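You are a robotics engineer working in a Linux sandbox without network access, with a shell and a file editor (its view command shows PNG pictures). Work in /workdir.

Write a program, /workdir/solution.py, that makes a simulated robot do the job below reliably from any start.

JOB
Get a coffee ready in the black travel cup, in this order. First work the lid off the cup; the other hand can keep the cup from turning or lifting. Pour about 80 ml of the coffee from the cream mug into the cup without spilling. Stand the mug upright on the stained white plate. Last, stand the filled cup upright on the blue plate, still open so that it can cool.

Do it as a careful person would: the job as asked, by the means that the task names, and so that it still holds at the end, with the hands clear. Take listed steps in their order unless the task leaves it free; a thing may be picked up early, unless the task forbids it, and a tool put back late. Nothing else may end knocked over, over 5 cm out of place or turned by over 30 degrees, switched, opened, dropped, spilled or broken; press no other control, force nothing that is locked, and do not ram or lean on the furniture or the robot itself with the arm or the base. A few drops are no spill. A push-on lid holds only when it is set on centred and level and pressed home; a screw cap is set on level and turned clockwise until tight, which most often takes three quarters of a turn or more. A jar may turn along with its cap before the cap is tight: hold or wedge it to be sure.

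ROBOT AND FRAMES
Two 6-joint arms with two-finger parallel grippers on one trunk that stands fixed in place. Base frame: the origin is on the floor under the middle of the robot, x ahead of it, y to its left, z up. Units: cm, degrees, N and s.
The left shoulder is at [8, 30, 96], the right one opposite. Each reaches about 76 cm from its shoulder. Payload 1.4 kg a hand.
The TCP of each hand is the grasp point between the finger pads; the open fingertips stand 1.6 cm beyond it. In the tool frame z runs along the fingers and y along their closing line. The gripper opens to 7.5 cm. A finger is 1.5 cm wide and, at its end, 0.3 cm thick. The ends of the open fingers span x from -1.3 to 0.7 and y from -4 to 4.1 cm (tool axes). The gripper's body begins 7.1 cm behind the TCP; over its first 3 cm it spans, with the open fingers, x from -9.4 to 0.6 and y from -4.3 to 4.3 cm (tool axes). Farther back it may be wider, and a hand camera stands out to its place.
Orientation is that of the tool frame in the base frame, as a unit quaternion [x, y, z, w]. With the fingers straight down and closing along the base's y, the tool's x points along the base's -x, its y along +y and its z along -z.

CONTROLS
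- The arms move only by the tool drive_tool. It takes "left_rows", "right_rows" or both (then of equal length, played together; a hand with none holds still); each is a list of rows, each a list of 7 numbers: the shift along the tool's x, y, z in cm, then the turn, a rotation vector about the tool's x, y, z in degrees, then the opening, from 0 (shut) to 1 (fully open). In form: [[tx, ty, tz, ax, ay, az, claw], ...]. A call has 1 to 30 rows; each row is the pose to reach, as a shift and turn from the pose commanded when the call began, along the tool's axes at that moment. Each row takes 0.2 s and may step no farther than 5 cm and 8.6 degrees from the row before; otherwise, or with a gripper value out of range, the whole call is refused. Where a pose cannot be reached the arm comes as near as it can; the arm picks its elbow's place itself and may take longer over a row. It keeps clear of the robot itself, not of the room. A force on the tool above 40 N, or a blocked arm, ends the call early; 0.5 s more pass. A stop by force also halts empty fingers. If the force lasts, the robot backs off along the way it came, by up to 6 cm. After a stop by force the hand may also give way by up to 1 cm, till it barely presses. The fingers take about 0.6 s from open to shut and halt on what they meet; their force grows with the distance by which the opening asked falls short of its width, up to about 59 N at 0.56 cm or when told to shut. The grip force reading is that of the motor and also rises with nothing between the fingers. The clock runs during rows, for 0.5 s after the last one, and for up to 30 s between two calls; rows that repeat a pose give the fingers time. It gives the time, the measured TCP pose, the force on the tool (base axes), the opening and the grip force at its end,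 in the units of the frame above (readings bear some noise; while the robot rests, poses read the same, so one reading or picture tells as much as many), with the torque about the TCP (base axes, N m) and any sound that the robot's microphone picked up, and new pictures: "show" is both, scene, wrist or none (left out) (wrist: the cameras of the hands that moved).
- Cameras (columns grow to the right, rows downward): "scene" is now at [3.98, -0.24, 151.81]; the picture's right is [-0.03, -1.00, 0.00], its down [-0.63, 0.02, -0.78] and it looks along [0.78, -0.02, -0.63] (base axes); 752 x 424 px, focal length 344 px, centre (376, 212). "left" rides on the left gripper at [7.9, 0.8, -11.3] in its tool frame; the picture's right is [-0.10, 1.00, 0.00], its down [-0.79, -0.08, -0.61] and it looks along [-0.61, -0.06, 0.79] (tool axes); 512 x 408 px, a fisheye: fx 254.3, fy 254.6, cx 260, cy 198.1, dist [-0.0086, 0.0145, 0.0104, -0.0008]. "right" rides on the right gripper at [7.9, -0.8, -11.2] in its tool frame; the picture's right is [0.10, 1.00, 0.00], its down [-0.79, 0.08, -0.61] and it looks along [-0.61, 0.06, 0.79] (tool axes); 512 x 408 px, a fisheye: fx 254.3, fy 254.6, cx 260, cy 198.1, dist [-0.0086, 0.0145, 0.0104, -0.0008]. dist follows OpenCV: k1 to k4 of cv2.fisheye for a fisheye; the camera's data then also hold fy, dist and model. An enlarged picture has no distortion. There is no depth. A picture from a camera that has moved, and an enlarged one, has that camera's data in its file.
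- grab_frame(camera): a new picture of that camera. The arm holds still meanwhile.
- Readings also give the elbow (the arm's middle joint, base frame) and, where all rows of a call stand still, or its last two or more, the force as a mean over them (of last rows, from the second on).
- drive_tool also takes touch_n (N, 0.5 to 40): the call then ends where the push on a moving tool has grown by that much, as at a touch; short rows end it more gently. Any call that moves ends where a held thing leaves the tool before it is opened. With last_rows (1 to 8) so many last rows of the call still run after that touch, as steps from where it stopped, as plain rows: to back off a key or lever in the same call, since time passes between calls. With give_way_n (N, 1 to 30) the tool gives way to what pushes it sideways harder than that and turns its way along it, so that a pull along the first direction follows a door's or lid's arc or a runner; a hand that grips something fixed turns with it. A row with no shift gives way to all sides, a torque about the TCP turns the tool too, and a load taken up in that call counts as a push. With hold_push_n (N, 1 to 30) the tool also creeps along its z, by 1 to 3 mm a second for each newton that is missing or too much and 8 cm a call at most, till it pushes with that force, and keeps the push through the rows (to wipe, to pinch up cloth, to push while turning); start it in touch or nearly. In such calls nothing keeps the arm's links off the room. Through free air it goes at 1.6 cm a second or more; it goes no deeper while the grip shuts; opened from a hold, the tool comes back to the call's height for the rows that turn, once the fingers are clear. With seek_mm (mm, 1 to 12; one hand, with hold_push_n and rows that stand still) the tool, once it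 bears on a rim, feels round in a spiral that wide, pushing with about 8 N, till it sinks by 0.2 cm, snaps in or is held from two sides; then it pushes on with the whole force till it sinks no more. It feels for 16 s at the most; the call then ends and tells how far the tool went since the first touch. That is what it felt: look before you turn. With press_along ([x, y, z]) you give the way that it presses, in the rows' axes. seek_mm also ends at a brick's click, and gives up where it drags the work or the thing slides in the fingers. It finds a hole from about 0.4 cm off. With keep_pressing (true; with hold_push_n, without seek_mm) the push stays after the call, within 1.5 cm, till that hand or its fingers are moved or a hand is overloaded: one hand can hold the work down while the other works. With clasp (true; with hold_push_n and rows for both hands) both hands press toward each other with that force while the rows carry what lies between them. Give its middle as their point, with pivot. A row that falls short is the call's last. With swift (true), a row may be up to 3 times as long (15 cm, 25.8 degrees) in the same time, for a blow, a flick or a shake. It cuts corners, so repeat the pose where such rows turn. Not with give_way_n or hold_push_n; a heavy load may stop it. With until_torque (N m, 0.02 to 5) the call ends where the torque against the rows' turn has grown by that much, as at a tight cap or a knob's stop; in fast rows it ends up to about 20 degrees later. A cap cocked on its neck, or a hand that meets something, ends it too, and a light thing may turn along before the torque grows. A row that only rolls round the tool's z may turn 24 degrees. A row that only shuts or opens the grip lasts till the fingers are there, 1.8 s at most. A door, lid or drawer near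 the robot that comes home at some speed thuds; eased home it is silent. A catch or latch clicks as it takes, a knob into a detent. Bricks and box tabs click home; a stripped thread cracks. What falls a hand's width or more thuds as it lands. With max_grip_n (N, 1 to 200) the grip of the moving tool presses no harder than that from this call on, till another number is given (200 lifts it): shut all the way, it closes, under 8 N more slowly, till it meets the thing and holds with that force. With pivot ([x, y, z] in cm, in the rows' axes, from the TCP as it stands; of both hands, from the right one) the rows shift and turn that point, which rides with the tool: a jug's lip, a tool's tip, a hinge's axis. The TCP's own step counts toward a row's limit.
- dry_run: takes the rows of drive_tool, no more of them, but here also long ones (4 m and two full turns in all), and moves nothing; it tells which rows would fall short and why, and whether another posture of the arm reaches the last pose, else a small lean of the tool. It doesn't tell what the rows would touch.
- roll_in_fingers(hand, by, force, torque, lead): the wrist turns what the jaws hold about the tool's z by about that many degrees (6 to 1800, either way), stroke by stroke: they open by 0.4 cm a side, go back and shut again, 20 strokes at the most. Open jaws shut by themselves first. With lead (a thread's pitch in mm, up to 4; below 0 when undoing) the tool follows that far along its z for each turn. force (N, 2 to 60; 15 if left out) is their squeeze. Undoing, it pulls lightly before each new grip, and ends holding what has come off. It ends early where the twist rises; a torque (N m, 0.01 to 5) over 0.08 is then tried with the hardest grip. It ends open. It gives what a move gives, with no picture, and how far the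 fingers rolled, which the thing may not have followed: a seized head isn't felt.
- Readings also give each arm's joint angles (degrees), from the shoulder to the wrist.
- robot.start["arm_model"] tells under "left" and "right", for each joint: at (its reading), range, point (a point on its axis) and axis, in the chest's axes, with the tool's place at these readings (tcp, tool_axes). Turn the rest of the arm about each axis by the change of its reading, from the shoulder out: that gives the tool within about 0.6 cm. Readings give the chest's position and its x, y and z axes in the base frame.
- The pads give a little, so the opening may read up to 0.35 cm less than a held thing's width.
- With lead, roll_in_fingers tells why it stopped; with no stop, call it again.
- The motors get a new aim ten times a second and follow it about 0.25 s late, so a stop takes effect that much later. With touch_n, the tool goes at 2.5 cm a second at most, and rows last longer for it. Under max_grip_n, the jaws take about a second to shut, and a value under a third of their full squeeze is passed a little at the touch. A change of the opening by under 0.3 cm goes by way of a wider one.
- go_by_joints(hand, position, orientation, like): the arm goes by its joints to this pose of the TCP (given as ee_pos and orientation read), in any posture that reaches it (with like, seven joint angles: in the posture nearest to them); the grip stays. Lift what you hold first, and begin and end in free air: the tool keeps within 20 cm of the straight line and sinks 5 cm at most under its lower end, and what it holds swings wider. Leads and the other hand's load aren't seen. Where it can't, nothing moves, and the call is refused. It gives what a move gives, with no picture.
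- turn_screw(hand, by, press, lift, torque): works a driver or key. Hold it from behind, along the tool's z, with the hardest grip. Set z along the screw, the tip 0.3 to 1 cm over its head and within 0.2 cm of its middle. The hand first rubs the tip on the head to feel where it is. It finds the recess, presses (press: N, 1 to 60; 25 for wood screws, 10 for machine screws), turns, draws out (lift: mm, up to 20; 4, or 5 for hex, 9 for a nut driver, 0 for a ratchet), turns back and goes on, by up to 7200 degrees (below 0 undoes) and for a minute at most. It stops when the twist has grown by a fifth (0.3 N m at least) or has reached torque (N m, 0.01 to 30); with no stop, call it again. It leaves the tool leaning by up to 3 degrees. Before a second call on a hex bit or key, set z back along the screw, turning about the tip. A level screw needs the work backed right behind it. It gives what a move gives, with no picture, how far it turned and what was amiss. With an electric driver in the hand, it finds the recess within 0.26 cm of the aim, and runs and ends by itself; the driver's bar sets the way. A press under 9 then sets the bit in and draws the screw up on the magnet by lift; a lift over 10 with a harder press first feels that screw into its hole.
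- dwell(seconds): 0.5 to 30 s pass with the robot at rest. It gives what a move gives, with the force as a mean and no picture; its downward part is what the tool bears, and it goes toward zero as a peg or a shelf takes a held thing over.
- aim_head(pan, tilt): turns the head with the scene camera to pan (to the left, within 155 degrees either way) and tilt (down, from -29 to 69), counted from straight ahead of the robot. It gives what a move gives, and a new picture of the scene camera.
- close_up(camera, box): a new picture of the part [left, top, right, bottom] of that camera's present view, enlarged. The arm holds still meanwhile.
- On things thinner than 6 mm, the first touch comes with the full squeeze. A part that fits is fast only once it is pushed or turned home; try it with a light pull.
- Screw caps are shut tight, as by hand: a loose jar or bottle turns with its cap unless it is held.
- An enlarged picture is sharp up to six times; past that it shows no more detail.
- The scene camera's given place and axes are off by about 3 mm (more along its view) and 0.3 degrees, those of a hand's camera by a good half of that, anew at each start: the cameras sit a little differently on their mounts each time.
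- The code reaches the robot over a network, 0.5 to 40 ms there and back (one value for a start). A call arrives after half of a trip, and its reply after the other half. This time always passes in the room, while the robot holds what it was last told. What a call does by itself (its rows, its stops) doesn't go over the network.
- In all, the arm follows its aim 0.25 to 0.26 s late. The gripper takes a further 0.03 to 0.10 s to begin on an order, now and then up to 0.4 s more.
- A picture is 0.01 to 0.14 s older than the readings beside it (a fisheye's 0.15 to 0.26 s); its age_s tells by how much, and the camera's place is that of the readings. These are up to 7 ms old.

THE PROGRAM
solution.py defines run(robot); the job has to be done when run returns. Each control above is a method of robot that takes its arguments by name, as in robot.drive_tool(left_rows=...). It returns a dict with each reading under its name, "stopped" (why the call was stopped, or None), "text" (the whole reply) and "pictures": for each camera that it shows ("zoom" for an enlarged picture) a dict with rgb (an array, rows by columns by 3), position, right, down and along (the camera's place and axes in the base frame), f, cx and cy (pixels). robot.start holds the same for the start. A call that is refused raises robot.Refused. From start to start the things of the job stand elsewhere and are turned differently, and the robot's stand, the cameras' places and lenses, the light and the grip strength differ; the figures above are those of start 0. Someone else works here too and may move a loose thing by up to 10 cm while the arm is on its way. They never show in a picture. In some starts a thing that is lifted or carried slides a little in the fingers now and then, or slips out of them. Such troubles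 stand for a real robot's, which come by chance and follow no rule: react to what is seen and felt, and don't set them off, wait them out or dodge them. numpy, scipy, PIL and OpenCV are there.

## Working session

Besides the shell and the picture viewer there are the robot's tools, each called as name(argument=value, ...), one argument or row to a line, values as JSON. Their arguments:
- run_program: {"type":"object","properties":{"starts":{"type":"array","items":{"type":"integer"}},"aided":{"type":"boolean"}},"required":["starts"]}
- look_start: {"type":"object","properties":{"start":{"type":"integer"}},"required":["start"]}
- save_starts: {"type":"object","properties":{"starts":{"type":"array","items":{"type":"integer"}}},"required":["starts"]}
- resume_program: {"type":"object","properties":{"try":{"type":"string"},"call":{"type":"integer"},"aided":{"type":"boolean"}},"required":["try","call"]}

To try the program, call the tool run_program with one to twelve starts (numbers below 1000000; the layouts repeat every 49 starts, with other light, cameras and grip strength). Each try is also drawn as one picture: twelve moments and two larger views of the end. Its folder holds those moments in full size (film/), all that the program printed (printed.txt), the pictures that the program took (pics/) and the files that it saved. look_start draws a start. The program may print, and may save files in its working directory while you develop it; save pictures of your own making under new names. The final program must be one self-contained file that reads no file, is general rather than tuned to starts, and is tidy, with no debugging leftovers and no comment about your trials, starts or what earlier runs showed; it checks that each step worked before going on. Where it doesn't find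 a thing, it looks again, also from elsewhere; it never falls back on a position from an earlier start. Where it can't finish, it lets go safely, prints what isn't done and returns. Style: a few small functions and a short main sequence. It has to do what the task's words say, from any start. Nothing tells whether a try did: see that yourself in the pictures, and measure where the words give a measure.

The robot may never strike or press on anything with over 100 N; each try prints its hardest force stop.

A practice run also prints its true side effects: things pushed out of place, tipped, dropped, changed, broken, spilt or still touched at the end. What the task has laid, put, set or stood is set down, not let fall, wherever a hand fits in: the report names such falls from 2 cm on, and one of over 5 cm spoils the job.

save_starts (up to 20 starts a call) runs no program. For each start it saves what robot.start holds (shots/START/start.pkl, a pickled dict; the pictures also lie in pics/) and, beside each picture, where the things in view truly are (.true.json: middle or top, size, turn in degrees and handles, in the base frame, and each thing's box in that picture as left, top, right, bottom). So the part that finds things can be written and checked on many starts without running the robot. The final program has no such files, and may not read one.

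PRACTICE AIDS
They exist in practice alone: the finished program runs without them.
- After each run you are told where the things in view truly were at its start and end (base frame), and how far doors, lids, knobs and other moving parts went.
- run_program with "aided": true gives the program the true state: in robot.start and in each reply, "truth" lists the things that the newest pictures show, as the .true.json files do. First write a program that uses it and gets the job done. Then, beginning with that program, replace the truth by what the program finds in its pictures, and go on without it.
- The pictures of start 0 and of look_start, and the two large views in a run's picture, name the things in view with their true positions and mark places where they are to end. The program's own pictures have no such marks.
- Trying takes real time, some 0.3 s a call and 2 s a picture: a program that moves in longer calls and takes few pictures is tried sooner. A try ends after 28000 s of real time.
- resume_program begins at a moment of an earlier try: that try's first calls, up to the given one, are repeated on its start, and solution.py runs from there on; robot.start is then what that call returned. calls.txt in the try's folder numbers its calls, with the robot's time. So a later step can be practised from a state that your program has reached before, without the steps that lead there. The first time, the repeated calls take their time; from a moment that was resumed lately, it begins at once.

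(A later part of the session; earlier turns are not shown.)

```bash
cd /workdir && ls && wc -l src/*.py solution.py
```

```text
__pycache__
dev
pics
runs
shots
solution.py
src
start0
    89 src/1_geometry.py
   315 src/2_vision.py
   171 src/3_arms.py
   252 src/4_plans.py
   129 src/6_rig.py
   263 src/7_steps.py
  1309 solution.py
  2528 total
```

```bash
cd /workdir && cat src/1_geometry.py src/2_vision.py
```

```text
"""Open the travel cup, pour 80 ml of coffee into it, and stand mug and cup on their plates.

Lengths are in cm and angles in degrees. A pose is a 4 x 4 matrix in the base frame. A thing's
own frame lies in the middle of its foot with z up; the mug's x points along its handle.
"""
from collections import Counter, namedtuple
from itertools import product
from operator import itemgetter

import cv2
import numpy as np
from numpy.linalg import inv, norm
from scipy.optimize import least_squares
from scipy.spatial.transform import Rotation

PORTION = 80.0  # ml
ENOUGH = 70.0  # ml; with less the cup is topped up
WEIR = 100.0  # ml a second over the mug's lip when the coffee stands 1 cm above it
COUNTER = 91.4  # height of the worktop
PLATE_WELL = 0.7  # height of a plate's middle over the worktop
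FREE_DEPTH = 28  # behind this much of the worktop the kitchen's other things begin
MUG_BORE, MUG_MOUTH, MUG_FLOOR, MUG_TOP = 3.41, 3.52, 0.68, 9.5
MUG_LIP = np.array([0, 3.7, MUG_TOP])


class Setback(Exception):
    """A step did not work out and has to be tried afresh."""


# ---------------------------------------------------------------- poses

def unit(v):
    return v / (norm(v, axis=-1, keepdims=True) + 1e-12)


def shift(x=0.0, y=0.0, z=0.0):
    pose = np.eye(4)
    pose[:3, 3] = x, y, z
    return pose


def spin(x=0.0, y=0.0, z=0.0):
    pose = np.eye(4)
    pose[:3, :3] = cv2.Rodrigues(np.radians([x, y, z]))[0]
    return pose


def about(point, turn):
    return shift(*point) @ spin(*turn) @ shift(*-point)


def turn_of(pose):
    return Rotation.from_matrix(pose[:3, :3]).as_rotvec(degrees=True)


def tilt_of(pose):
    return np.degrees(np.arccos(np.clip(pose[2, 2], -1, 1)))


def yaw_of(pose):
    return np.degrees(np.arctan2(pose[1, 0], pose[0, 0]))


def wrap(angle):
    return (angle + 180) % 360 - 180


def apply(pose, points):
    return np.asarray(points) @ pose[:3, :3].T + pose[:3, 3]


def standing(x, y, yaw=0.0, height=0.0):
    return shift(x, y, COUNTER + height) @ spin(z=yaw)


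def apart(a, b):
    return norm(a[:2, 3] - b[:2, 3])


def line(a, b, step, turn, least=1):
    """Poses that lead from a to b in steps of at most this length and angle."""
    move, twist = b[:3, 3] - a[:3, 3], turn_of(inv(a) @ b)
    count = max(least, int(np.ceil(max(norm(move) / step, norm(twist) / turn) - 1e-6)))
    return [shift(*move * t) @ a @ spin(*twist * t) for t in np.arange(1, count + 1) / count]


HOVER, LID_SEAT, PAD = shift(z=4), shift(z=8.9), shift(-0.3, 0, 0.7)


# ---------------------------------------------------------------- outlines in pictures

# profile: (radius, height) round the axis. colour: lightness, yellowness and redness beside the worktop's.
# tint: the worth of a step in these at the outline. shade: that of a step in lightness of either sign.
Shape = namedtuple('Shape', 'profile colour tint shade')
BLACK = (-1.05, -0.05, 0.01), (-3.0, 4.0, 0), 0
SHUT_CUP = Shape([(0, 0), (2.37, 0), (2.53, 0.2), (3.16, 8.9), (3.54, 8.9), (3.56, 10.3), (0, 10.3)], *BLACK)
OPEN_CUP = Shape([(0, 0), (2.37, 0), (2.53, 0.2), (3.25, 10.0), (0, 10.0)], *BLACK)
LID = Shape([(0, 0), (3.54, 0), (3.56, 1.4), (0, 1.4)], *BLACK)
MUG = Shape([(0, 0), (3.25, 0), (3.72, 0.35), (3.84, 1.0), (3.97, 9.3), (3.86, MUG_TOP), (3.63, MUG_TOP),
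             (MUG_MOUTH, 9.3), (MUG_BORE, MUG_FLOOR), (0, MUG_FLOOR)], (-0.12, 0.15, 0.04), (0, 22.0, 0), 8)
HANDLE = [(4.4, 0, 7.9), (5.4, 0, 8.1), (6.35, 0, 7.75), (7.0, 0, 6.9), (7.2, 0, 5.7), (6.8, 0, 4.2), (5.75, 0, 2.85),
          (4.4, 0, 2.0)]
HANDLE_HALF = np.array([0.47, 0.7, 0.47])
PLATE = [(0, 0), (6, 0), (9.9, 1.8), (9.9, 2.0), (0, 2.0)]
WHITE_PLATE = Shape(PLATE, (0, 0, 0.04), (5.0, -10.0, 0), 10)
BLUE_PLATE = Shape(PLATE, (-0.65, -0.37, -0.18), (-1.0, -4.0, -3.0), 0)

# posts: (x, radius, height) of the cylinders that a standing thing fills. balls: (x, y, z, radius) of
# those that a carried thing fills. weight: in N.
Thing = namedtuple('Thing', 'shapes posts balls weight')
THINGS = {
    'blue plate': Thing([BLUE_PLATE], [(0, 10, 2)], np.zeros((0, 4)), 0),
    'white plate': Thing([WHITE_PLATE], [(0, 10, 2)], np.zeros((0, 4)), 0),
    'cup': Thing([SHUT_CUP, OPEN_CUP], [(0, 3.6, 10.3)], np.array([(0, 0, 2.7, 2.9), (0, 0, 7.5, 3.7)]), 1.2),
    'mug': Thing([MUG], [(0, 4, MUG_TOP), (6.2, 1.6, 8.5)],
                 np.array([(0, 0, 4, 4.3), (0, 0, 7, 4.3), (5.8, 0, 5.5, 2)]), 4.5),
    'lid': Thing([LID], [(0, 3.6, 1.4)], np.array([(0, 0, 3, 3.8)]), 0.2),
}


def middle(shape, pose):
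    return apply(pose, [0, 0, np.max(shape.profile, 0)[1] / 2])


def project(pic, points):
    d = np.asarray(points, float) - pic['position']
    x, y, z = d @ pic['right'], d @ pic['down'], d @ pic['along']
    if pic.get('model') == 'fisheye':
        r = np.hypot(x, y) + 1e-9
        angle = np.arctan2(r, z)
        scale = angle * np.polyval([*pic['dist'][::-1], 1], angle ** 2) / r
    else:
        scale = 1 / np.maximum(z, 0.1)
    return np.stack([pic['cx'] + pic['f'] * x * scale, pic['cy'] + pic.get('fy', pic['f']) * y * scale], -1)


def in_view(pic, uv):
    return ((uv > 3) & (uv < np.array(pic['rgb'].shape[1::-1]) - 3)).all(-1)


def colour_image(pic):
    """The picture's lightness, yellowness and redness, relative to the pale surfaces in view."""
    if 'colours' not in pic:
        r, g, b = cv2.split(np.log(cv2.GaussianBlur(np.float32(pic['rgb']), (0, 0), 0.8) + 30))
        image = np.dstack([(r + g) / 2, cv2.GaussianBlur(g - b, (0, 0), 1), cv2.GaussianBlur(r - g, (0, 0), 1)])
        some = image[::4, ::4].reshape(-1, 3)
        pic['colours'] = image - np.median(some[some[:, 0] >= np.median(some[:, 0])], 0)
    return pic['colours']


def colours(pic, uv):
    flat = np.float32(uv - 0.5).reshape(len(uv), -1, 2)
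    found = cv2.remap(colour_image(pic), flat[..., 0], flat[..., 1], cv2.INTER_LINEAR, borderMode=cv2.BORDER_REPLICATE)
    return found.reshape(*uv.shape[:-1], 3)


def contrast(shape, step):
    return step @ shape.tint + shape.shade * np.abs(step[..., 0])


def contour(shape, eye, gap):
    """Points and normals where the sight from the eye grazes a round thing, in the thing's frame."""
    profile = np.array(shape.profile, float)
    far, along = np.hypot(*eye[:2]), np.diff(profile, axis=0)
    normal = unit(along[:, ::-1] * [1, -1])
    rows = []
    for k, ((r, z), (nr, nz)) in enumerate(zip(profile, normal)):
        graze = (r - nz * (eye[2] - z) / nr) / far if nr > 1e-6 else 2
        count = int(norm(along[k]) / gap) if abs(graze) < 1 else 0
        rows += [(*(profile[k] + along[k] * (i + 0.5) / count), sign * np.arccos(graze), nr, nz)
                 for i in range(count) for sign in (-1, 1)]
        if k and normal[k - 1, 0] * nz > normal[k - 1, 1] * nr:
            angles = np.arange(-np.pi, np.pi, gap / r)
            facing = np.c_[far * np.cos(angles) - r, np.full(len(angles), eye[2] - z)] @ normal[k - 1:k + 1].T
            rows += [(r, z, a, *unit(np.abs(f[::-1]) @ normal[k - 1:k + 1]))
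                     for a, f in zip(angles, facing) if f[0] * f[1] < 0]
    r, z, angle, nr, nz = np.array(rows).T
    c, s = np.cos(angle + np.arctan2(eye[1], eye[0])), np.sin(angle + np.arctan2(eye[1], eye[0]))
    points, normals = np.c_[r * c, r * s, z], np.c_[nr * c, nr * s, nz]
    sight = points[:, None] + unit(eye - points)[:, None] * np.arange(0 if shape.shade else -6, 8, 0.3)[:, None]
    outside = profile[1:profile[:, 1].argmax() + 1]
    wall = np.interp(sight[..., 2], outside[:, 1], outside[:, 0], 0, 0) * (sight[..., 2] < outside[-1, 1] - 0.2)
    free = (np.hypot(sight[..., 0], sight[..., 1]) > wall - 0.05).all(1)
    return points[free], normals[free]


def hidden(pic, points, balls):
    """Which points have one of the balls (x, y, z, radius) between them and the camera."""
    sight, centres = points - pic['position'], balls[:, :3] - pic['position']
    depth = unit(sight) @ centres.T
    met = (centres ** 2).sum(1) - depth ** 2 < balls[:, 3] ** 2
    return (met & (depth > 3) & (depth < norm(sight, axis=-1)[..., None])).any(-1)


def outline(pic, shape, pose, balls=None, gap=0.3):
    """The visible outline: its points in the room, their pixels and the outward pixel normals."""
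    points, normals = contour(shape, apply(inv(pose), pic['position']), gap)
    points, normals = apply(pose, points), normals @ pose[:3, :3].T
    uv = project(pic, points)
    tangent = project(pic, points + 0.01 * unit(np.cross(normals, points - pic['position']))) - uv
    keep = np.ones(len(uv), bool) if balls is None else in_view(pic, uv) & ~hidden(pic, points, balls)
    return points[keep], uv[keep], unit(tangent[keep, ::-1] * [-1, 1])


def edge_offsets(pic, shape, uv, out, reach):
    """How far outward the thing's edge lies from each outline pixel, and how clear it is."""
    steps = np.arange(-reach - 1.5, reach + 1.6, 0.5)
    across = colours(pic, uv[:, None] + out[:, None] * steps[:, None])
    strength, steps = np.maximum(contrast(shape, across[:, :-6] - across[:, 6:]), 1e-6), steps[3:-3]
    peak = strength >= np.maximum(np.roll(strength, 1, 1), np.roll(strength, -1, 1))
    best = (np.tanh(strength) * peak * np.exp(-0.7 * (steps / reach) ** 2)).argmax(1)[:, None]
    clear = np.take_along_axis(strength, best, 1)
    weight = np.maximum(strength - 0.6 * clear, 0) * (np.abs(np.arange(len(steps)) - best) <= 3)
    return (weight * steps).sum(1) / weight.sum(1), np.tanh(clear[:, 0])


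def slide(pic, shape, pose, balls, span):
    """Swing the pose round the camera, by up to span pixels, to where its outline meets most edges."""
    _, uv, out = outline(pic, shape, pose, balls, 0.45)
    if not len(uv):
        return pose
    moves = np.array(list(product(np.arange(-span, span + 1, 3.0), repeat=2)))
    at = uv + moves[:, None]
    score = np.tanh(contrast(shape, colours(pic, at - 2.5 * out) - colours(pic, at + 2.5 * out))).mean(1)
    eye, axes, centre = pic['position'], np.array([pic['right'], pic['down']]), middle(shape, pose)
    rate = project(pic, centre + np.cross(np.radians(axes), centre - eye)) - project(pic, centre)
    return about(eye, np.linalg.solve(rate.T, moves[score.argmax()]) @ axes) @ pose


def refine(pic, shape, pose, balls, expected, spread):
    """Fit the outline to the edges. spread: how far x, y, z and the tilt may lie from the expected pose.

    Returns the pose and the share of the visible outline that lies on a clear edge.
    """
    prior = 1 / np.r_[spread[:3], np.radians([spread[3]] * 3)]
    for reach in (8, 6, 4, 3, 3):
        points, uv, out = outline(pic, shape, pose, balls)
        if len(uv) < 25:
            return pose, 0.0
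        offset, clear = edge_offsets(pic, shape, uv, out, reach)
        rate = np.stack([((project(pic, points + 0.01 * e) - uv) * out).sum(1) * 100 for e in np.eye(3)], 1)
        jacobian = np.c_[rate, np.cross(points - pose[:3, 3], rate)]
        away = np.r_[pose[:3, 3] - expected[:3, 3], np.radians(turn_of(pose @ inv(expected)))]
        step = np.zeros(6)
        for scale in reach / np.array([1, 2, 3, 4, 4]):
            weight = 0.4 * clear / np.sqrt(1 + ((offset - jacobian @ step) / scale) ** 4)
            step = np.linalg.lstsq(np.vstack([jacobian * weight[:, None], np.diag(prior)]),
                                   np.r_[offset * weight, -prior * away], rcond=None)[0]
        pose = shift(*step[:3]) @ about(pose[:3, 3], np.degrees(step[3:])) @ pose
    return pose, np.mean((np.abs(offset - jacobian @ step) < 1.5) & (clear > 0.3))


def fit(pic, shape, guess, balls, span, spread=(1, 1, 0.5, 0.3), farther=0.0):
    start = shift(*farther * (middle(shape, guess) - pic['position'])) @ guess
    return refine(pic, shape, slide(pic, shape, start, balls, span), balls, guess, spread)


def worktop_edge(pic):
    """The x of the worktop's front, which shows as the farthest step from dark cabinets to pale."""
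    x, y = np.meshgrid(np.arange(20, 66, 0.25), np.arange(-40, 40), indexing='ij')
    light = np.median(colours(pic, project(pic, np.dstack([x, y, 0 * x + COUNTER - 3.8])))[..., 0], 1)
    dark = np.flatnonzero(light < -0.75)
    if not len(dark):
        raise Setback("the worktop's edge is not in sight")
    return x[dark[-1], 0]


def likeness(pic, shape, pose):
    """The share of what lies inside the outline that has the thing's colour."""
    uv = outline(pic, shape, pose)[1]
    inner = np.vstack([uv.mean(0) + (uv - uv.mean(0)) * k for k in (0.6, 0.8)])
    return np.mean(norm((colours(pic, inner) - shape.colour) / [0.55, 0.08, 0.07], axis=1) < 1)


def scan(pic, shape, edge, balls):
    """The places on the worktop where a thing of this shape may stand, the likeliest first."""
    moves = np.array(list(product(np.arange(-4, 4, 0.4), np.arange(-4, 4, 0.4), [0])))
    found, places = [], []
    for x, y in product(edge + np.arange(5, FREE_DEPTH + 10, 8), range(-56, 57, 8)):
        points, _, out = outline(pic, shape, standing(x, y), None, 0.15 * np.max(shape.profile, 0)[0])
        uv, free = project(pic, points + moves[:, None]), ~hidden(pic, points + moves[:, None], balls)
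        edges = np.tanh(contrast(shape, colours(pic, uv - 1.7 * out) - colours(pic, uv + 1.7 * out)) / 2)
        score = (edges * free).sum(1) / np.maximum(free.sum(1), 0.6 * len(points))
        pose = shift(*moves[score.argmax()]) @ standing(x, y)
        found.append((score.max() * likeness(pic, shape, pose), pose))
    for score, pose in sorted(found, key=lambda hit: -hit[0]):
        if score > 0.1 and all(apart(pose, other) > 5 for other in places):
            places.append(pose)
    return places[:4]


def handle_edges(pic, mug):
    """How clearly the picture shows the pale top and the two sides of the handle of a mug in this pose."""
    bow = np.linspace(0, len(HANDLE) - 1, 40)
    bow = np.stack([np.interp(bow, range(len(HANDLE)), c) for c in np.transpose(HANDLE)], 1)
    sight = unit(apply(inv(mug), pic['position']) - bow)
    across = unit(np.cross(np.gradient(bow, axis=0), sight))
    sides = []
    for out in (across, -across):
        points = bow + unit(out * HANDLE_HALF) * HANDLE_HALF
        ray = points[:, None] + sight[:, None] * np.arange(0, 14, 0.3)[:, None]
        free = ((norm(ray[..., :2], axis=-1) > 4.2) | (ray[..., 2] > MUG_TOP + 0.2)).all(1)
        uv = project(pic, apply(mug, points[:, None] + out[:, None] * np.arange(-0.25, 0.26, 0.05)[:, None]))
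        seen = colours(pic, uv)
        step = seen[:, :-4] - seen[:, 4:]
        clear = np.tanh(np.maximum(contrast(MUG, step), 8 * np.abs(step[..., 0])).max(1))
        sides.append((clear - 0.45) @ free / np.sqrt(free.sum() + 1) - free.mean())
    rim, top = colours(pic, project(pic, apply(mug, [(3.75, 0, MUG_TOP), (6.2, 0, 8.3)])))[:, 0]
    return min(sides) - 5 * np.clip(rim - top - 0.12, 0, 0.4)


def with_handle(pic, mug):
    return max((mug @ spin(z=yaw) for yaw in np.arange(-180, 180, 1.5)), key=lambda pose: handle_edges(pic, pose))


def camera_shift(pic, hand, width):
    """How far along the tool's y a hand's camera sits off its given place, by the fingers' edges, or None."""
    back, offsets = np.linspace(0.5, 3, 12), []
    for sign in (1, -1):
        edge = np.c_[-0.6 - 0.9 * back, np.full(12, sign * width / 2), 1.6 - back]
        uv = project(pic, apply(hand, edge))
        inward = project(pic, apply(hand, edge - [0, sign, 0])) - uv
        offset, clear = edge_offsets(pic, LID, uv, unit(inward), 12)
        if np.median(clear) < 0.8:
            return None
        offsets.append(np.median((offset / norm(inward, axis=1))[clear > 0.7]))
    return (offsets[0] - offsets[1]) / 2 if abs(sum(offsets)) < 0.35 else None


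def patch(dark, mouth):
    """The connected part of the dark pixels that lies most within the mug's mouth."""
    dark = cv2.morphologyEx(np.uint8(dark), cv2.MORPH_OPEN, np.ones((5, 5)))
    count, labels = cv2.connectedComponents(dark)
    inside = np.bincount(labels.ravel(), np.where(mouth, 1.0, -0.5).ravel() * dark.ravel(), count)
    if inside.max() < 1000:
        raise Setback('the coffee in the mug is not in sight')
    return labels == inside.argmax()


def coffee_edge(pic, mug):
    """Sight lines to the outline of the coffee in a tilted mug. It is darker still than the shaded floor."""
    light = colour_image(pic)[..., 0]
    ring = [(4.4 * np.cos(a), 4.4 * np.sin(a), MUG_TOP) for a in np.linspace(0, 2 * np.pi, 30)]
    mouth = cv2.fillPoly(np.zeros(light.shape, np.uint8), [np.int32(project(pic, apply(mug, ring)))], 1)
    dark = patch(light < -1.15, mouth)
    coffee = cv2.dilate(np.uint8(patch(light < np.median(light[dark]) + 0.15, mouth)), np.ones((5, 5))) & dark
    edge = max(cv2.findContours(coffee, cv2.RETR_EXTERNAL, cv2.CHAIN_APPROX_NONE)[0], key=len)
    uv = (edge[::4, 0] + 0.5 - [pic['cx'], pic['cy']]) / pic['f']
    return pic['along'] + uv @ [pic['right'], pic['down']]


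def gauge(pic, expected):
    """The pose of the tilted mug and the millilitres in it.

    The coffee's outline is made by the near rim, by the wall and by the floor, which fixes both.
    """
    rays, eye = coffee_edge(pic, expected), pic['position']

    def pose(x):
        return shift(*x[:3]) @ expected @ shift(z=5) @ spin(*x[3:5]) @ shift(z=-5)

    def misfit(x, scale):
        mug = pose(x)
        mouth = eye + rays * ((apply(mug, [0, 0, MUG_TOP - 0.1]) - eye) @ mug[:3, 2] / (rays @ mug[:3, 2:3]))
        mouth, level = apply(inv(mug), [mouth, eye + rays * (mug[2, 3] + x[5] - eye[2]) / rays[:, 2:]])
        outside = np.max([np.hypot(*mouth.T[:2]) - MUG_MOUTH, np.hypot(*level.T[:2]) - MUG_BORE,
                          MUG_FLOOR - level[:, 2]], 0)
        return np.r_[0.4 * np.arcsinh(outside / scale), x[:3] / 1.5, x[3:5] / 5]

    rough = [least_squares(misfit, [0, 0, 0, tilt, 0, level], args=[0.3]).x for tilt in (-5, 5) for level in (1, 3)]
    best = min((least_squares(misfit, x, args=[0.04]) for x in rough), key=lambda found: found.cost)
    if np.median(np.abs(best.fun)) > 0.4:
        raise Setback('the coffee in the mug cannot be made out')
    return pose(best.x), mug_volume(tilt_of(pose(best.x)), best.x[5])


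# ---------------------------------------------------------------- coffee

def mug_volume(tilt, level):
    """Millilitres in the tilted mug when the coffee stands this high over the middle of its foot."""
    z = np.arange(MUG_FLOOR - 0.16, MUG_TOP, 0.1)
    wet = np.subtract.outer(level, z * np.cos(np.radians(tilt))) / (MUG_BORE * np.sin(np.radians(tilt)))
    wet = np.clip(wet, -1, 1)
    return 0.1 * MUG_BORE ** 2 * (np.arccos(-wet) + wet * np.sqrt(1 - wet ** 2)).sum(-1)


def lip_height(tilt):
    return MUG_TOP * np.cos(np.radians(tilt)) - MUG_MOUTH * np.sin(np.radians(tilt))


def remainder(volume, tilts):
    """What stays in the mug after these rows of tilts. The lip works as a round weir."""
    heads = np.linspace(0, 2.5, 11)
    for tilt in np.interp(np.arange(0, len(tilts) - 1, 0.25), range(len(tilts)), tilts):
        volume -= 0.05 * WEIR * np.interp(volume, mug_volume(tilt, lip_height(tilt) + heads), heads) ** 2
    return volume


def stroke(ready, volume, portion):
    """Rows of tilts that pour the portion. They are brisk, since a thin stream runs down the mug's side."""
    rises = [np.linspace(ready, peak, 1 + int(np.ceil((peak - ready) / 7.8))) for peak in np.arange(ready + 5, 92, 0.5)]
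    return min((np.r_[rise, rise[::-1]] for rise in rises), key=lambda t: abs(volume - remainder(volume, t) - portion))
```

```bash
cd /workdir && cat src/3_arms.py src/4_plans.py
```

```text
# ---------------------------------------------------------------- arms

AXES = np.eye(3)[[2, 1, 1, 1, 2, 0]]
LINKS = [shift(2), shift(z=26.4) @ spin(y=-103.76), shift(25.22) @ spin(y=13.76), shift(7.4), shift(),
         spin(y=90) @ shift(4.44, 0, 16.6)]
LOWEST, HIGHEST = np.array([(-120, 120), (-70, 110), (26, 172), (-87.5, 87.5), (-86, 86), (-117.5, 117.5)]).T
STIFFNESS = np.radians([8000, 8000, 8000, 1000, 1000, 1000])  # N cm a degree
FRICTION = np.array([0.2, 0.55, 0.45, 0.4, 0.35, 0.3])  # degrees by which a moving joint trails its aim
PALM = np.array([(x, y, -8.6, 2.8) for x in (-2, -7) for y in (-2.3, 2.3)]
                + [(-4.4, 0, -13, 3.8), (-4.4, 0, -18, 4.5), (2.5, 0, -10, 1.6), (5.5, 0, -11, 1.6), (8.7, 0, -12.3, 2.1)])
HAND = np.vstack([PALM, [(x, sign * y, z, r) for sign in (-1, 1) for x, y, z, r in
                         [(-1.5, 4.2, -1.8, 1.4), (-1.4, 5.6, -5.8, 2), (-5.5, 5.6, -5.8, 2)]]])


def chain(side, q):
    """The frames of the six joints, and last that of the tool."""
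    frames = [shift(6, 30 * side, 96)]
    for axis, angle, link in zip(AXES, q, LINKS):
        frames.append(frames[-1] @ spin(*axis * angle) @ link)
    return np.array(frames)


def joints(side, poses):
    """The joint angles for one tool pose or an array of them."""
    x, y, z, _ = np.moveaxis(poses @ inv(LINKS[-1])[:, 3] - [6, 30 * side, 96, 0], -1, 0)
    pan, rows = np.arctan2(y, x), np.moveaxis(poses, (-2, -1), (0, 1))
    ahead, across = rows[0] * np.cos(pan) + rows[1] * np.sin(pan), rows[1] * np.cos(pan) - rows[0] * np.sin(pan)
    pitch = np.arctan2(-rows[2, 2], ahead[2])
    out, up = np.hypot(x, y) - 2 - 7.4 * np.cos(pitch), z + 7.4 * np.sin(pitch)
    bend = np.arccos(np.clip((out ** 2 + up ** 2 - 26.4 ** 2 - 25.22 ** 2) / (2 * 26.4 * 25.22), -1, 0.962))
    lean = np.arctan2(out, up) - np.arctan2(25.22 * np.sin(bend), 26.4 + 25.22 * np.cos(bend))
    q = pan, lean, bend, pitch - lean - bend, np.arcsin(np.clip(across[2], -1, 1)), np.arctan2(*across[:2])
    return np.degrees(np.stack(q, -1)) + [0, 0, 13.76, 76.24, 0, 0]


def balls_at(pose, balls):
    return np.c_[apply(pose, balls[:, :3]), balls[:, 3]]


def raised(side, q):
    """The posture with shoulder and elbow lifted until the hand passes over all that stands on the worktop."""
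    for angle in np.arange(0, 40, 0.5):
        high = np.clip(q - angle * np.array([0, 1, np.interp(q[2], (90, 140), (0, 1)), 0, 0, 0]), LOWEST, HIGHEST)
        if (balls_at(chain(side, high)[-1], HAND) @ [0, 0, 1, -1]).min() > COUNTER + 16:
            break
    return high


def paced(side, start, goals):
    """The goals with more between them where elbow or wrist is nearly straight: there the hand strays when hurried."""
    poses = np.array([start, *goals])
    strain = 1 / np.maximum(np.sin(np.radians(joints(side, poses)[:, [2, 4]] + [-13.76, 90])), 0.25)
    counts = 1 + np.int32(np.abs(np.diff(strain, axis=0)).max(1) / 0.1)
    return [pose for a, b, count in zip(poses, poses[1:], counts) for pose in line(a, b, np.inf, np.inf, count)]


class Arm:
    """goal: where the tool is meant to be. aim: what the soft joints are told in order to get it there.

    The two differ by the sag under the weight in the hand, by a push against friction and by a trim.
    """

    def __init__(self, rig, name, side):
        self.rig, self.name, self.side = rig, name, side
        self.claw, self.weight, self.weight_at, self.droop = 1.0, 0.0, np.zeros(3), 0.0
        self.move = self.grasp = self.load = self.way_out = None
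        self.camera_shifts = []
        self.regain()

    @property
    def pose(self):
        turn = Rotation.from_quat(self.rig.now[self.name + '_orientation']).as_rotvec(degrees=True)
        return shift(*self.rig.now[self.name + '_ee_pos']) @ spin(*turn)

    @property
    def width(self):
        return self.rig.now[self.name + '_gripper_width']

    @property
    def holding(self):
        return self.move is not None and self.move.hold.widths[0] < self.width < self.move.hold.widths[1]

    @property
    def lag(self):
        return joints(self.side, self.goal) - joints(self.side, self.pose)

    def regain(self):
        """Reckon afresh from where the tool has come to rest."""
        self.goal, self.weight = self.pose, self.weight * self.holding
        self.trim = self.push = np.zeros(6)
        self.aim = self.aim_for(self.goal)

    def body(self):
        """Balls that fill the arm, the hand and the fingers."""
        fingers = [(-0.2 - 0.4 * back, sign * (self.width / 2 + 0.2 + 0.24 * back), 1.4 - back, 0.45 + 0.25 * back)
                   for back in np.arange(0, 7.5, 0.6) for sign in (-1, 1)]
        bends = chain(self.side, joints(self.side, self.pose))[1:5, :3, 3]
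        links = np.linspace(bends[:-1], bends[1:], 6, endpoint=False).reshape(-1, 3)
        return np.vstack([balls_at(self.pose, np.vstack([PALM, fingers])), np.c_[links, np.full(len(links), 5)]])

    def aim_for(self, goal, trim=0.0):
        """Take this pose as the goal and add this to the trim. Returns the aim that leads there."""
        q = joints(self.side, goal)
        self.push = np.clip(self.push + 10 * (q - joints(self.side, self.goal) + trim), -1, 1)
        self.goal, self.trim = goal, self.trim + trim
        frames = chain(self.side, q)[:6]
        axes = np.einsum('kij,kj->ki', frames[:, :3, :3], AXES)
        sag = self.weight * np.cross(axes, apply(goal, self.weight_at) - frames[:, :3, 3])[:, 2] / STIFFNESS
        q += sag + self.trim + self.push * FRICTION * (1 + self.weight / 10)
        return chain(self.side, np.clip(q, LOWEST, HIGHEST))[-1]

    def rows(self, aims):
        moves, self.aim = inv(self.aim) @ np.array(aims), aims[-1]
        return {self.name + '_rows': [np.r_[move[:3, 3], turn_of(move), self.claw].tolist() for move in moves]}

    def follow(self, goals, weight=None, brisk=False):
        """Pass through the goals, one a row, while the weight that the arm allows for changes to the given one.

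        A heavy load is left resting on the joints' friction: an arm that ends far below its aim counts as blocked.
        """
        goals, aims = goals if brisk else paced(self.side, self.goal, goals), [self.aim]
        weights = np.linspace(self.weight, self.weight if weight is None else weight, len(goals) + 1)
        for goal, self.weight in zip(goals, weights[1:]):
            aims += line(aims[-1], self.aim_for(goal), 4.8, 8.5)
        if self.weight > 3:
            self.push = np.array([0, 1, 1, 1, 0, 0])
            aims += [aims[-1], self.aim_for(self.goal)]
        for k in range(1, len(aims), 30):
            self.rig.drive(**self.rows(aims[k:k + 30]))

    def glide(self, goal, step=1.2, weight=None):
        self.follow(line(self.goal, goal, step, 4 * step, 1 if weight is None else 5), weight)

    def settle(self, tolerance=0.12):
        """Trim the aim until the tool reads its goal."""
        for _ in range(4):
            if np.abs((inv(self.goal) @ self.pose)[:3, 3] / [2, 1, 2]).max() < tolerance:
                return
            self.rig.drive(**self.rows([self.aim_for(self.goal, np.clip(0.8 * self.lag, -1.2, 1.2))] * 2))

    def relax(self):
        """Stop pushing: take the place where the tool is as its goal."""
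        self.trim = np.zeros(6)
        self.glide(self.pose)

    def swing(self, *postures):
        self.trim, path = np.zeros(6), [joints(self.side, self.goal)]
        for q in postures:
            count = 2 + int(np.abs(q - path[-1]) @ [1.3, 1.3, 1, 1, 1, 1] / 5.8)
            path += list(np.linspace(path[-1], q, count)[1:])
        self.follow([chain(self.side, q)[-1] for q in path[1:]])

    def fly(self, q):
        """Take the empty hand up and across until it hovers over this posture."""
        self.swing(*[raised(self.side, p) for p in np.linspace(joints(self.side, self.goal), q, 7)])

    def park(self):
        """Take the hand out of the view. How far it rests from its goal there corrects the reckoning of the aim."""
        q = np.array([45 * self.side, -12, 92, 75, 0, 0])
        if self.goal[2, 3] < COUNTER:
            self.glide(shift(z=COUNTER + 10 - self.goal[2, 3]) @ self.goal, 2.5)
        if np.abs(joints(self.side, self.goal) - q).max() > 5:
            self.fly(q)
            self.rig.call('dwell', seconds=0.5)
            self.aim = chain(self.side, joints(self.side, self.aim) - self.lag)[-1]

    def grip(self, claw, force=200):
        self.claw = claw
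        self.rig.drive(**self.rows([self.aim] * 3), max_grip_n=force)


# ---------------------------------------------------------------- plans

LEFT, RIGHT = 1, -1
AROUND = range(-180, 180, 10)


def approaches(place, start, headings, dips, pad=shift()):
    """Ways to a grasp in the thing's frame, each as three tool poses: standing off, half way in, gripping.

    place: where the pads grip, and start: where they come from, both as (ahead, left, up) of the heading.
    """
    return np.array([[spin(z=heading) @ shift(*place + np.multiply(start, t)) @ spin(y=90 + dip) @ pad
                      for t in (1, 0.5, 0)] for dip in dips for heading in headings])


# claw: the opening on the way in. force: of the grip, in N. widths: what the grip reads when it is right.
Hold = namedtuple('Hold', 'side claw force widths ways')
BY_WAIST = Hold(RIGHT, 1, 45, (5.2, 6.5), np.vstack([
    approaches((-0.2, 0, z), (-7, 0, 1.7), range(68, 118, 2), [dip], spin(z=180))
    for z, dip in ((4.7, 42), (5.1, 38), (4.4, 46), (4.9, 46), (5.4, 42), (5.3, 46))]))
BY_LID = Hold(LEFT, 1, 45, (6.6, 7.3),
              approaches((-0.4, 0, 9.8), (-6.5, 0, 0), range(-110, -25, 5), (25, 30, 20, 35, 15)))
BY_TOP = Hold(RIGHT, 1, 40, (5.9, 7.3),
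              approaches((0, 0, 9.8), (-6.5, 0, 1), AROUND, (40, 35, 45, 30, 25, 20, 15), shift(1.8, 0, 0.8)))
BY_HANDLE = Hold(LEFT, 0.7, 200, (0.9, 2.1), np.vstack([
    approaches((-out, 0, z), (-5.5, 0, 1.5), [180], [dip])
    for out, z, dip in ((7.5, 3.8, 38), (7.5, 3.9, 43), (7.7, 4.2, 34), (8.0, 5.0, 30), (8.1, 5.4, 27))]))
BY_RIM = Hold(LEFT, 0.45, 200, (0.25, 1.6), np.vstack([
    approaches((0.15, y, 9.9 - 0.025 * dip), (-2, 0, 6), AROUND, [dip])
    for dip in (50, 45, 55, 40, 35, 30, 25) for y in (-3.55, 3.55)]))
BY_RIM = BY_RIM._replace(ways=BY_RIM.ways[BY_RIM.ways[:, 2, 0, 3] < 2])
POUR_YAWS = np.arange(95, 141, 5)

# way: the approach in the room. start: the thing's pose once the fingers have shut. end: where it is to go.
Move = namedtuple('Move', 'name hold way start end')


def tipped(cup, yaw, tilt, near=0.0):
    """The pose of the mug when it is tipped toward the cup: beside it, or with near = 1 over its mouth."""
    short = (1 - near) * np.interp(tilt, (0, 40), (8.5, 6.2)) + near * 1.85
    above = np.interp(tilt, (0, 35, 45, 55, 68, 80, 95), (3.5, 3.8, 3.3, 2.6, 2.1, 1.7, 1.5))
    lip = shift(*cup[:3, 3]) @ spin(z=yaw + max(0, 42 - tilt)) @ shift(0, -short, 10 + above)
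    return lip @ spin(x=-tilt) @ shift(*-MUG_LIP)


def turned(poses, yaws):
    return (np.reshape(poses, (-1, 1, 4, 4)) @ [spin(z=yaw) for yaw in yaws]).reshape(-1, 4, 4)


def less(scores, cost):
    return scores / (1 + cost)


class Room:
    """The worktop's front edge and the poses of the things on it."""

    def __init__(self, edge, poses):
        self.edge, self.poses = edge, poses

    def without(self, *names):
        return Room(self.edge, {name: pose for name, pose in self.poses.items() if name not in names})

    def having(self, **poses):
        return Room(self.edge, {**self.poses, **poses})

    def resting(self, name, pose):
        """The pose of a thing that stands upright at this place, on the worktop or on a plate."""
        plates = [plate for other, plate in self.without(name).poses.items() if 'plate' in other]
        height = PLATE_WELL * any(apart(pose, plate) < 8 for plate in plates)
        return standing(*pose[:2, 3], yaw_of(pose) if name == 'mug' else 0, height)

    def gap(self, poses, balls, worktop=True):
        """How far the balls stay from everything, for each of the poses that they ride on."""
        x, y, z = np.moveaxis(np.float32(poses[..., :3, :3] @ balls[:, :3].T + poses[..., :3, 3:]), -2, 0)
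        gap = np.hypot(np.maximum(self.edge + FREE_DEPTH + 6 - x, 0), np.maximum(z - COUNTER - 8, 0))
        if worktop:
            gap = np.minimum(gap, 0.4 + np.hypot(np.maximum(self.edge - 1 - x, 0), np.maximum(z - COUNTER, 0)))
        for name, pose in self.poses.items():
            for out, radius, height in THINGS[name].posts:
                px, py, top = apply(pose, [out, 0, height])
                beside = np.hypot(x - px, y - py) - radius
                gap = np.minimum(gap, np.hypot(np.maximum(beside, 0), np.maximum(z - top, 0)))
        return (gap - balls[:, 3]).min(-1)

    def ease(self, side, ways):
        """1 for a way of tool poses with plenty of reach and room, falling to 0 and below for one without."""
        q = joints(side, ways)
        slack, bend = np.minimum(q - LOWEST, HIGHEST - q).min(-1), (q[..., 2] - 30) / 34
        space = np.interp(self.gap(ways, HAND), (-1, 0.6, 1.4, 3), (-1, 0, 0.15, 1))
        return np.min([(slack - 2) / 12, bend * abs(bend), space], (0, -1))

    def spots(self, name, ys, yaws=(0,), margin=2):
        """Free places for a thing on the front part of the worktop."""
        xs = self.edge + np.arange(THINGS[name].posts[0][1] + 1.5, FREE_DEPTH - 5, 2)
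        spots = turned([standing(x, y) for x in xs for y in ys], yaws)
        return spots[self.without(name).gap(spots, THINGS[name].balls, False) > margin]

    def route(self, side, name, grasp, start, end):
        """Poses of a held thing from start to end: straight, else round what is in the way, else over it."""
        room, middle = self.without(name), line(start, end, np.inf, np.inf, 2)[0]
        detours = sorted(product(range(-18, 19, 6), range(-18, 19, 6), (0, 5, 10)), key=lambda d: norm(d) + 4 * d[2])
        for x, y, z in detours:
            path = [start]
            for corner in (shift(z=z) @ start, shift(x, y, z) @ middle, shift(z=z) @ end, end):
                path += line(path[-1], corner, 2, 5, 0)
            path = np.array(path)
            gaps = room.gap(path, THINGS[name].balls, False)
            limit = min(0, room.ease(side, path[[0, -1]] @ grasp) - 0.1)
            if room.ease(side, path @ grasp) > limit and gaps.min() > min(1.5, gaps[0] - 0.2, gaps[-1] - 0.2):
                return path
        return None

    def grasps(self, name, hold):
        """The workable grasps of a thing with their ease. A handle that is gripped askew swings into line."""
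        found, by_handle = [], hold.ways is BY_HANDLE.ways
        for skew in range(-32, 33, 8) if by_handle else [0]:
            start = self.poses[name] @ shift(6.8) @ spin(z=skew) @ shift(-6.8)
            cost = (skew / 10) ** 2 + by_handle * np.arange(len(hold.ways)) ** 2 / 10
            ease = less(self.without(name).ease(hold.side, start @ hold.ways), cost)
            if not skew or self.without(name).gap(start, THINGS[name].balls, False) > 1:
                found += [(e, Move(name, hold, start @ way, start, None)) for e, way in zip(ease, hold.ways) if e > 0]
        return found

    def easiest(self, name, hold):
        grasps = self.grasps(name, hold)
        if not grasps:
            raise Setback(f'the {name} is out of reach')
        return max(grasps, key=lambda grasp: grasp[0])[1]

    def best_end(self, grasps, ends, worth=1.0):
        """The best move from one of the grasps to one of the end poses, or None."""
        options = []
        for ease, move in grasps if len(ends) else []:
            out, _, grasp = inv(move.start) @ move.way
            turn = np.arccos(np.clip(ends[:, :3, 0] @ move.start[:3, 0], -1, 1))
            scores = self.without(move.name).ease(move.hold.side, ends[:, None] @ [out, HOVER @ grasp, grasp])
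            scores = less(np.minimum(scores, ease) * worth, turn / 15)
            options.append((scores.max(), move._replace(end=ends[scores.argmax()]), grasp))
        for score, move, grasp in sorted(options, key=lambda option: -option[0])[:8]:
            start, end = HOVER @ move.start, HOVER @ move.end
            if score > 0 and self.route(move.hold.side, move.name, grasp, start, end) is not None:
                return move
        return None

    def transfer(self, name, holds, ends, worth=1.0):
        move = self.best_end([grasp for hold in holds for grasp in self.grasps(name, hold)], ends, worth)
        turn = abs(yaw_of(inv(move.start) @ move.end)) if move and name == 'mug' else 0
        return move if move and (apart(move.start, move.end) > 2.4 or turn > 15) else None


def on_plate(room, plate):
    """Poses in which a thing stands on this plate, with their worth: its middle is best."""
    places = [shift(-short, 0, PLATE_WELL) @ room.poses[plate] for short in (0, 1.8)]
    return turned(places, AROUND), np.repeat([1, 0.15], len(AROUND))


def opening_ease(room, cups):
    """For each place of the cup, the ease of each pair of a hold on its waist and a grasp of its lid."""
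    hold, pull = (room.without('cup').ease(by.side, cups[:, None, None] @ by.ways) for by in (BY_WAIST, BY_LID))
    between = np.degrees(np.arccos(np.clip(-BY_WAIST.ways[:, 0, :3, 1] @ BY_LID.ways[:, 0, :3, 1].T, -1, 1)))
    knuckles = BY_WAIST.ways[:, 2, 2] @ [0, 0, -5.5, 1]
    fingers = (between - 141) / 16 - np.maximum(knuckles - 8.4, 0)[:, None]
    return np.minimum(np.minimum(hold[:, :, None], pull[:, None]), fingers)


def pouring_ease(room, cups, grasp=BY_HANDLE.ways[0, 2]):
    """For each place of the cup, the ease of pouring from each side. The head has to see into the mug."""
    ways = np.array([[tipped(shift(), yaw, tilt) @ grasp for tilt in (0, 35, 55, 75, 92)] for yaw in POUR_YAWS])
    aside = np.abs(POUR_YAWS - 108 - np.degrees(np.arctan2(cups[:, 1, 3:], cups[:, 0, 3:] - 4)))
    ease = room.without('mug', 'cup').ease(LEFT, cups[:, None, None] @ ways)
    return less(np.minimum(ease, (27 - aside) / 8), aside / 100)


def working_ease(room, cups, shut):
    """How well each place of the cup serves for what is still to be done with it."""
    ease = pouring_ease(room, cups).max(1)
    return np.minimum(ease, opening_ease(room, cups).max((1, 2))) if shut else ease


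def stations(room, shut):
    """Places to work on the cup, with their worth: its own, unless others are clearly better."""
    cup = room.poses['cup'][None]
    own = working_ease(room, cup, shut)
    if own[0] < 0.5:
        spots = room.spots('cup', np.arange(-24, 12, 1.5))
        worth = less(working_ease(room, spots, shut), norm((spots - cup)[:, :2, 3], axis=1) / 200)
        better = worth > max(1.6 * own[0], 0)
        if better.any():
            return spots[better], worth[better]
    return cup[own > 0], own[own > 0]


def mug_move(room, shut):
    """A move that leaves the mug out of the way, with its handle toward the left hand."""
    cups, worth = stations(room.without('mug'), shut)
    if not len(cups):
        return None
    cup = cups[worth.argmax()]
    later, spots = room.having(cup=cup).without('mug'), room.spots('mug', range(-4, 36, 3), range(110, 200, 15))
    askew = turned(spots, (-12, 0, 12))[:, None] @ BY_HANDLE.ways[0]
    worth = np.minimum(np.maximum(later.ease(LEFT, askew), -0.5).reshape(-1, 3).mean(1),
                       (later.gap(spots, THINGS['mug'].balls, False) - 2) / 2)
    spots, worth = spots[worth > 0], worth[worth > 0]
    if shut:
        worth = worth * [opening_ease(later.having(mug=spot), cup[None]).max() for spot in spots]
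    worth = less(worth, norm(spots[:, :2, 3] - room.poses['mug'][:2, 3], axis=1) / 150)
    return room.transfer('mug', [BY_HANDLE, BY_RIM], spots[worth > 0], worth[worth > 0])


def mug_turn(room):
    """A move of either hand that brings the mug's handle part of the way toward the left hand."""
    def awkward(mug):
        return abs(wrap(yaw_of(mug) - 155)) + 12 * max(apart(mug, shift(8, 30)) - 56, 0)

    spots = room.spots('mug', range(-4, 36, 4), range(-180, 180, 20))
    gain = awkward(room.poses['mug']) - np.array([awkward(spot) for spot in spots])
    worth = np.clip(gain / 150, 0, 1) * np.clip(room.without('mug').gap(spots, THINGS['mug'].balls, False) / 6, 0, 1)
    holds = [hold._replace(side=side) for hold in (BY_HANDLE, BY_RIM) for side in (LEFT, RIGHT)]
    return room.transfer('mug', holds, spots[gain > 25], worth[gain > 25])


def preparation(room, shut):
    """A move that makes the cup easier to open and to fill, or None."""
    cups, worth = stations(room, shut)
    handy = max((ease for ease, _ in room.grasps('mug', BY_HANDLE)), default=0)
    hindered = worth.max(initial=0) < 0.4 * stations(room.without('mug'), shut)[1].max(initial=0)
    move = mug_move(room, shut) if handy < 0.25 or hindered else None
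    if not move and handy < 0.06:
        move = mug_turn(room)
    if not move and len(cups) and apart(cups[0], room.poses['cup']):
        ends = turned(cups, range(-40, 41, 20))
        move = room.transfer('cup', [BY_TOP], ends, np.repeat(worth, 5)) or mug_move(room, shut)
    return move


def lid_place(room, grasp):
    """A pose in which the lid can be laid on the worktop. It may lean, so that the hand's camera stays clear."""
    heading = yaw_of(grasp @ spin(y=-90))
    spots = room.spots('lid', np.arange(-24, room.poses['white plate'][1, 3] + 15, 1.5), range(-70, 31, 20), 1)
    leans = np.array([0, 8, 16, 24, 32])
    ends = spots[:, None] @ [shift(z=3.55 * np.sin(np.radians(a))) @ spin(y=a) @ spin(z=-heading) for a in leans]
    ease = room.ease(LEFT, np.stack([ends, HOVER @ ends, shift(-5, 0, 4) @ ends], 2) @ grasp)
    to_handle = room.easiest('mug', BY_HANDLE).way
    space = np.min([room.gap(spots, THINGS['lid'].balls, False), 2 * (spots[:, 0, 3] - room.edge - 3),
                    [3 * Room(np.inf, {'lid': spot}).gap(to_handle, HAND).min() - 5 for spot in spots]], 0)
    far = norm(spots[:, :2, 3] - room.poses['cup'][:2, 3], axis=1)
    scores = less(np.maximum(ease, 0) * np.clip(space / 5, 0, 1)[:, None], (leans / 35) ** 2 + (far[:, None] / 28) ** 2)
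    if not scores.size or scores.max() <= 0:
        raise Setback('there is no free place for the lid')
    return ends[np.unravel_index(scores.argmax(), scores.shape)]
```

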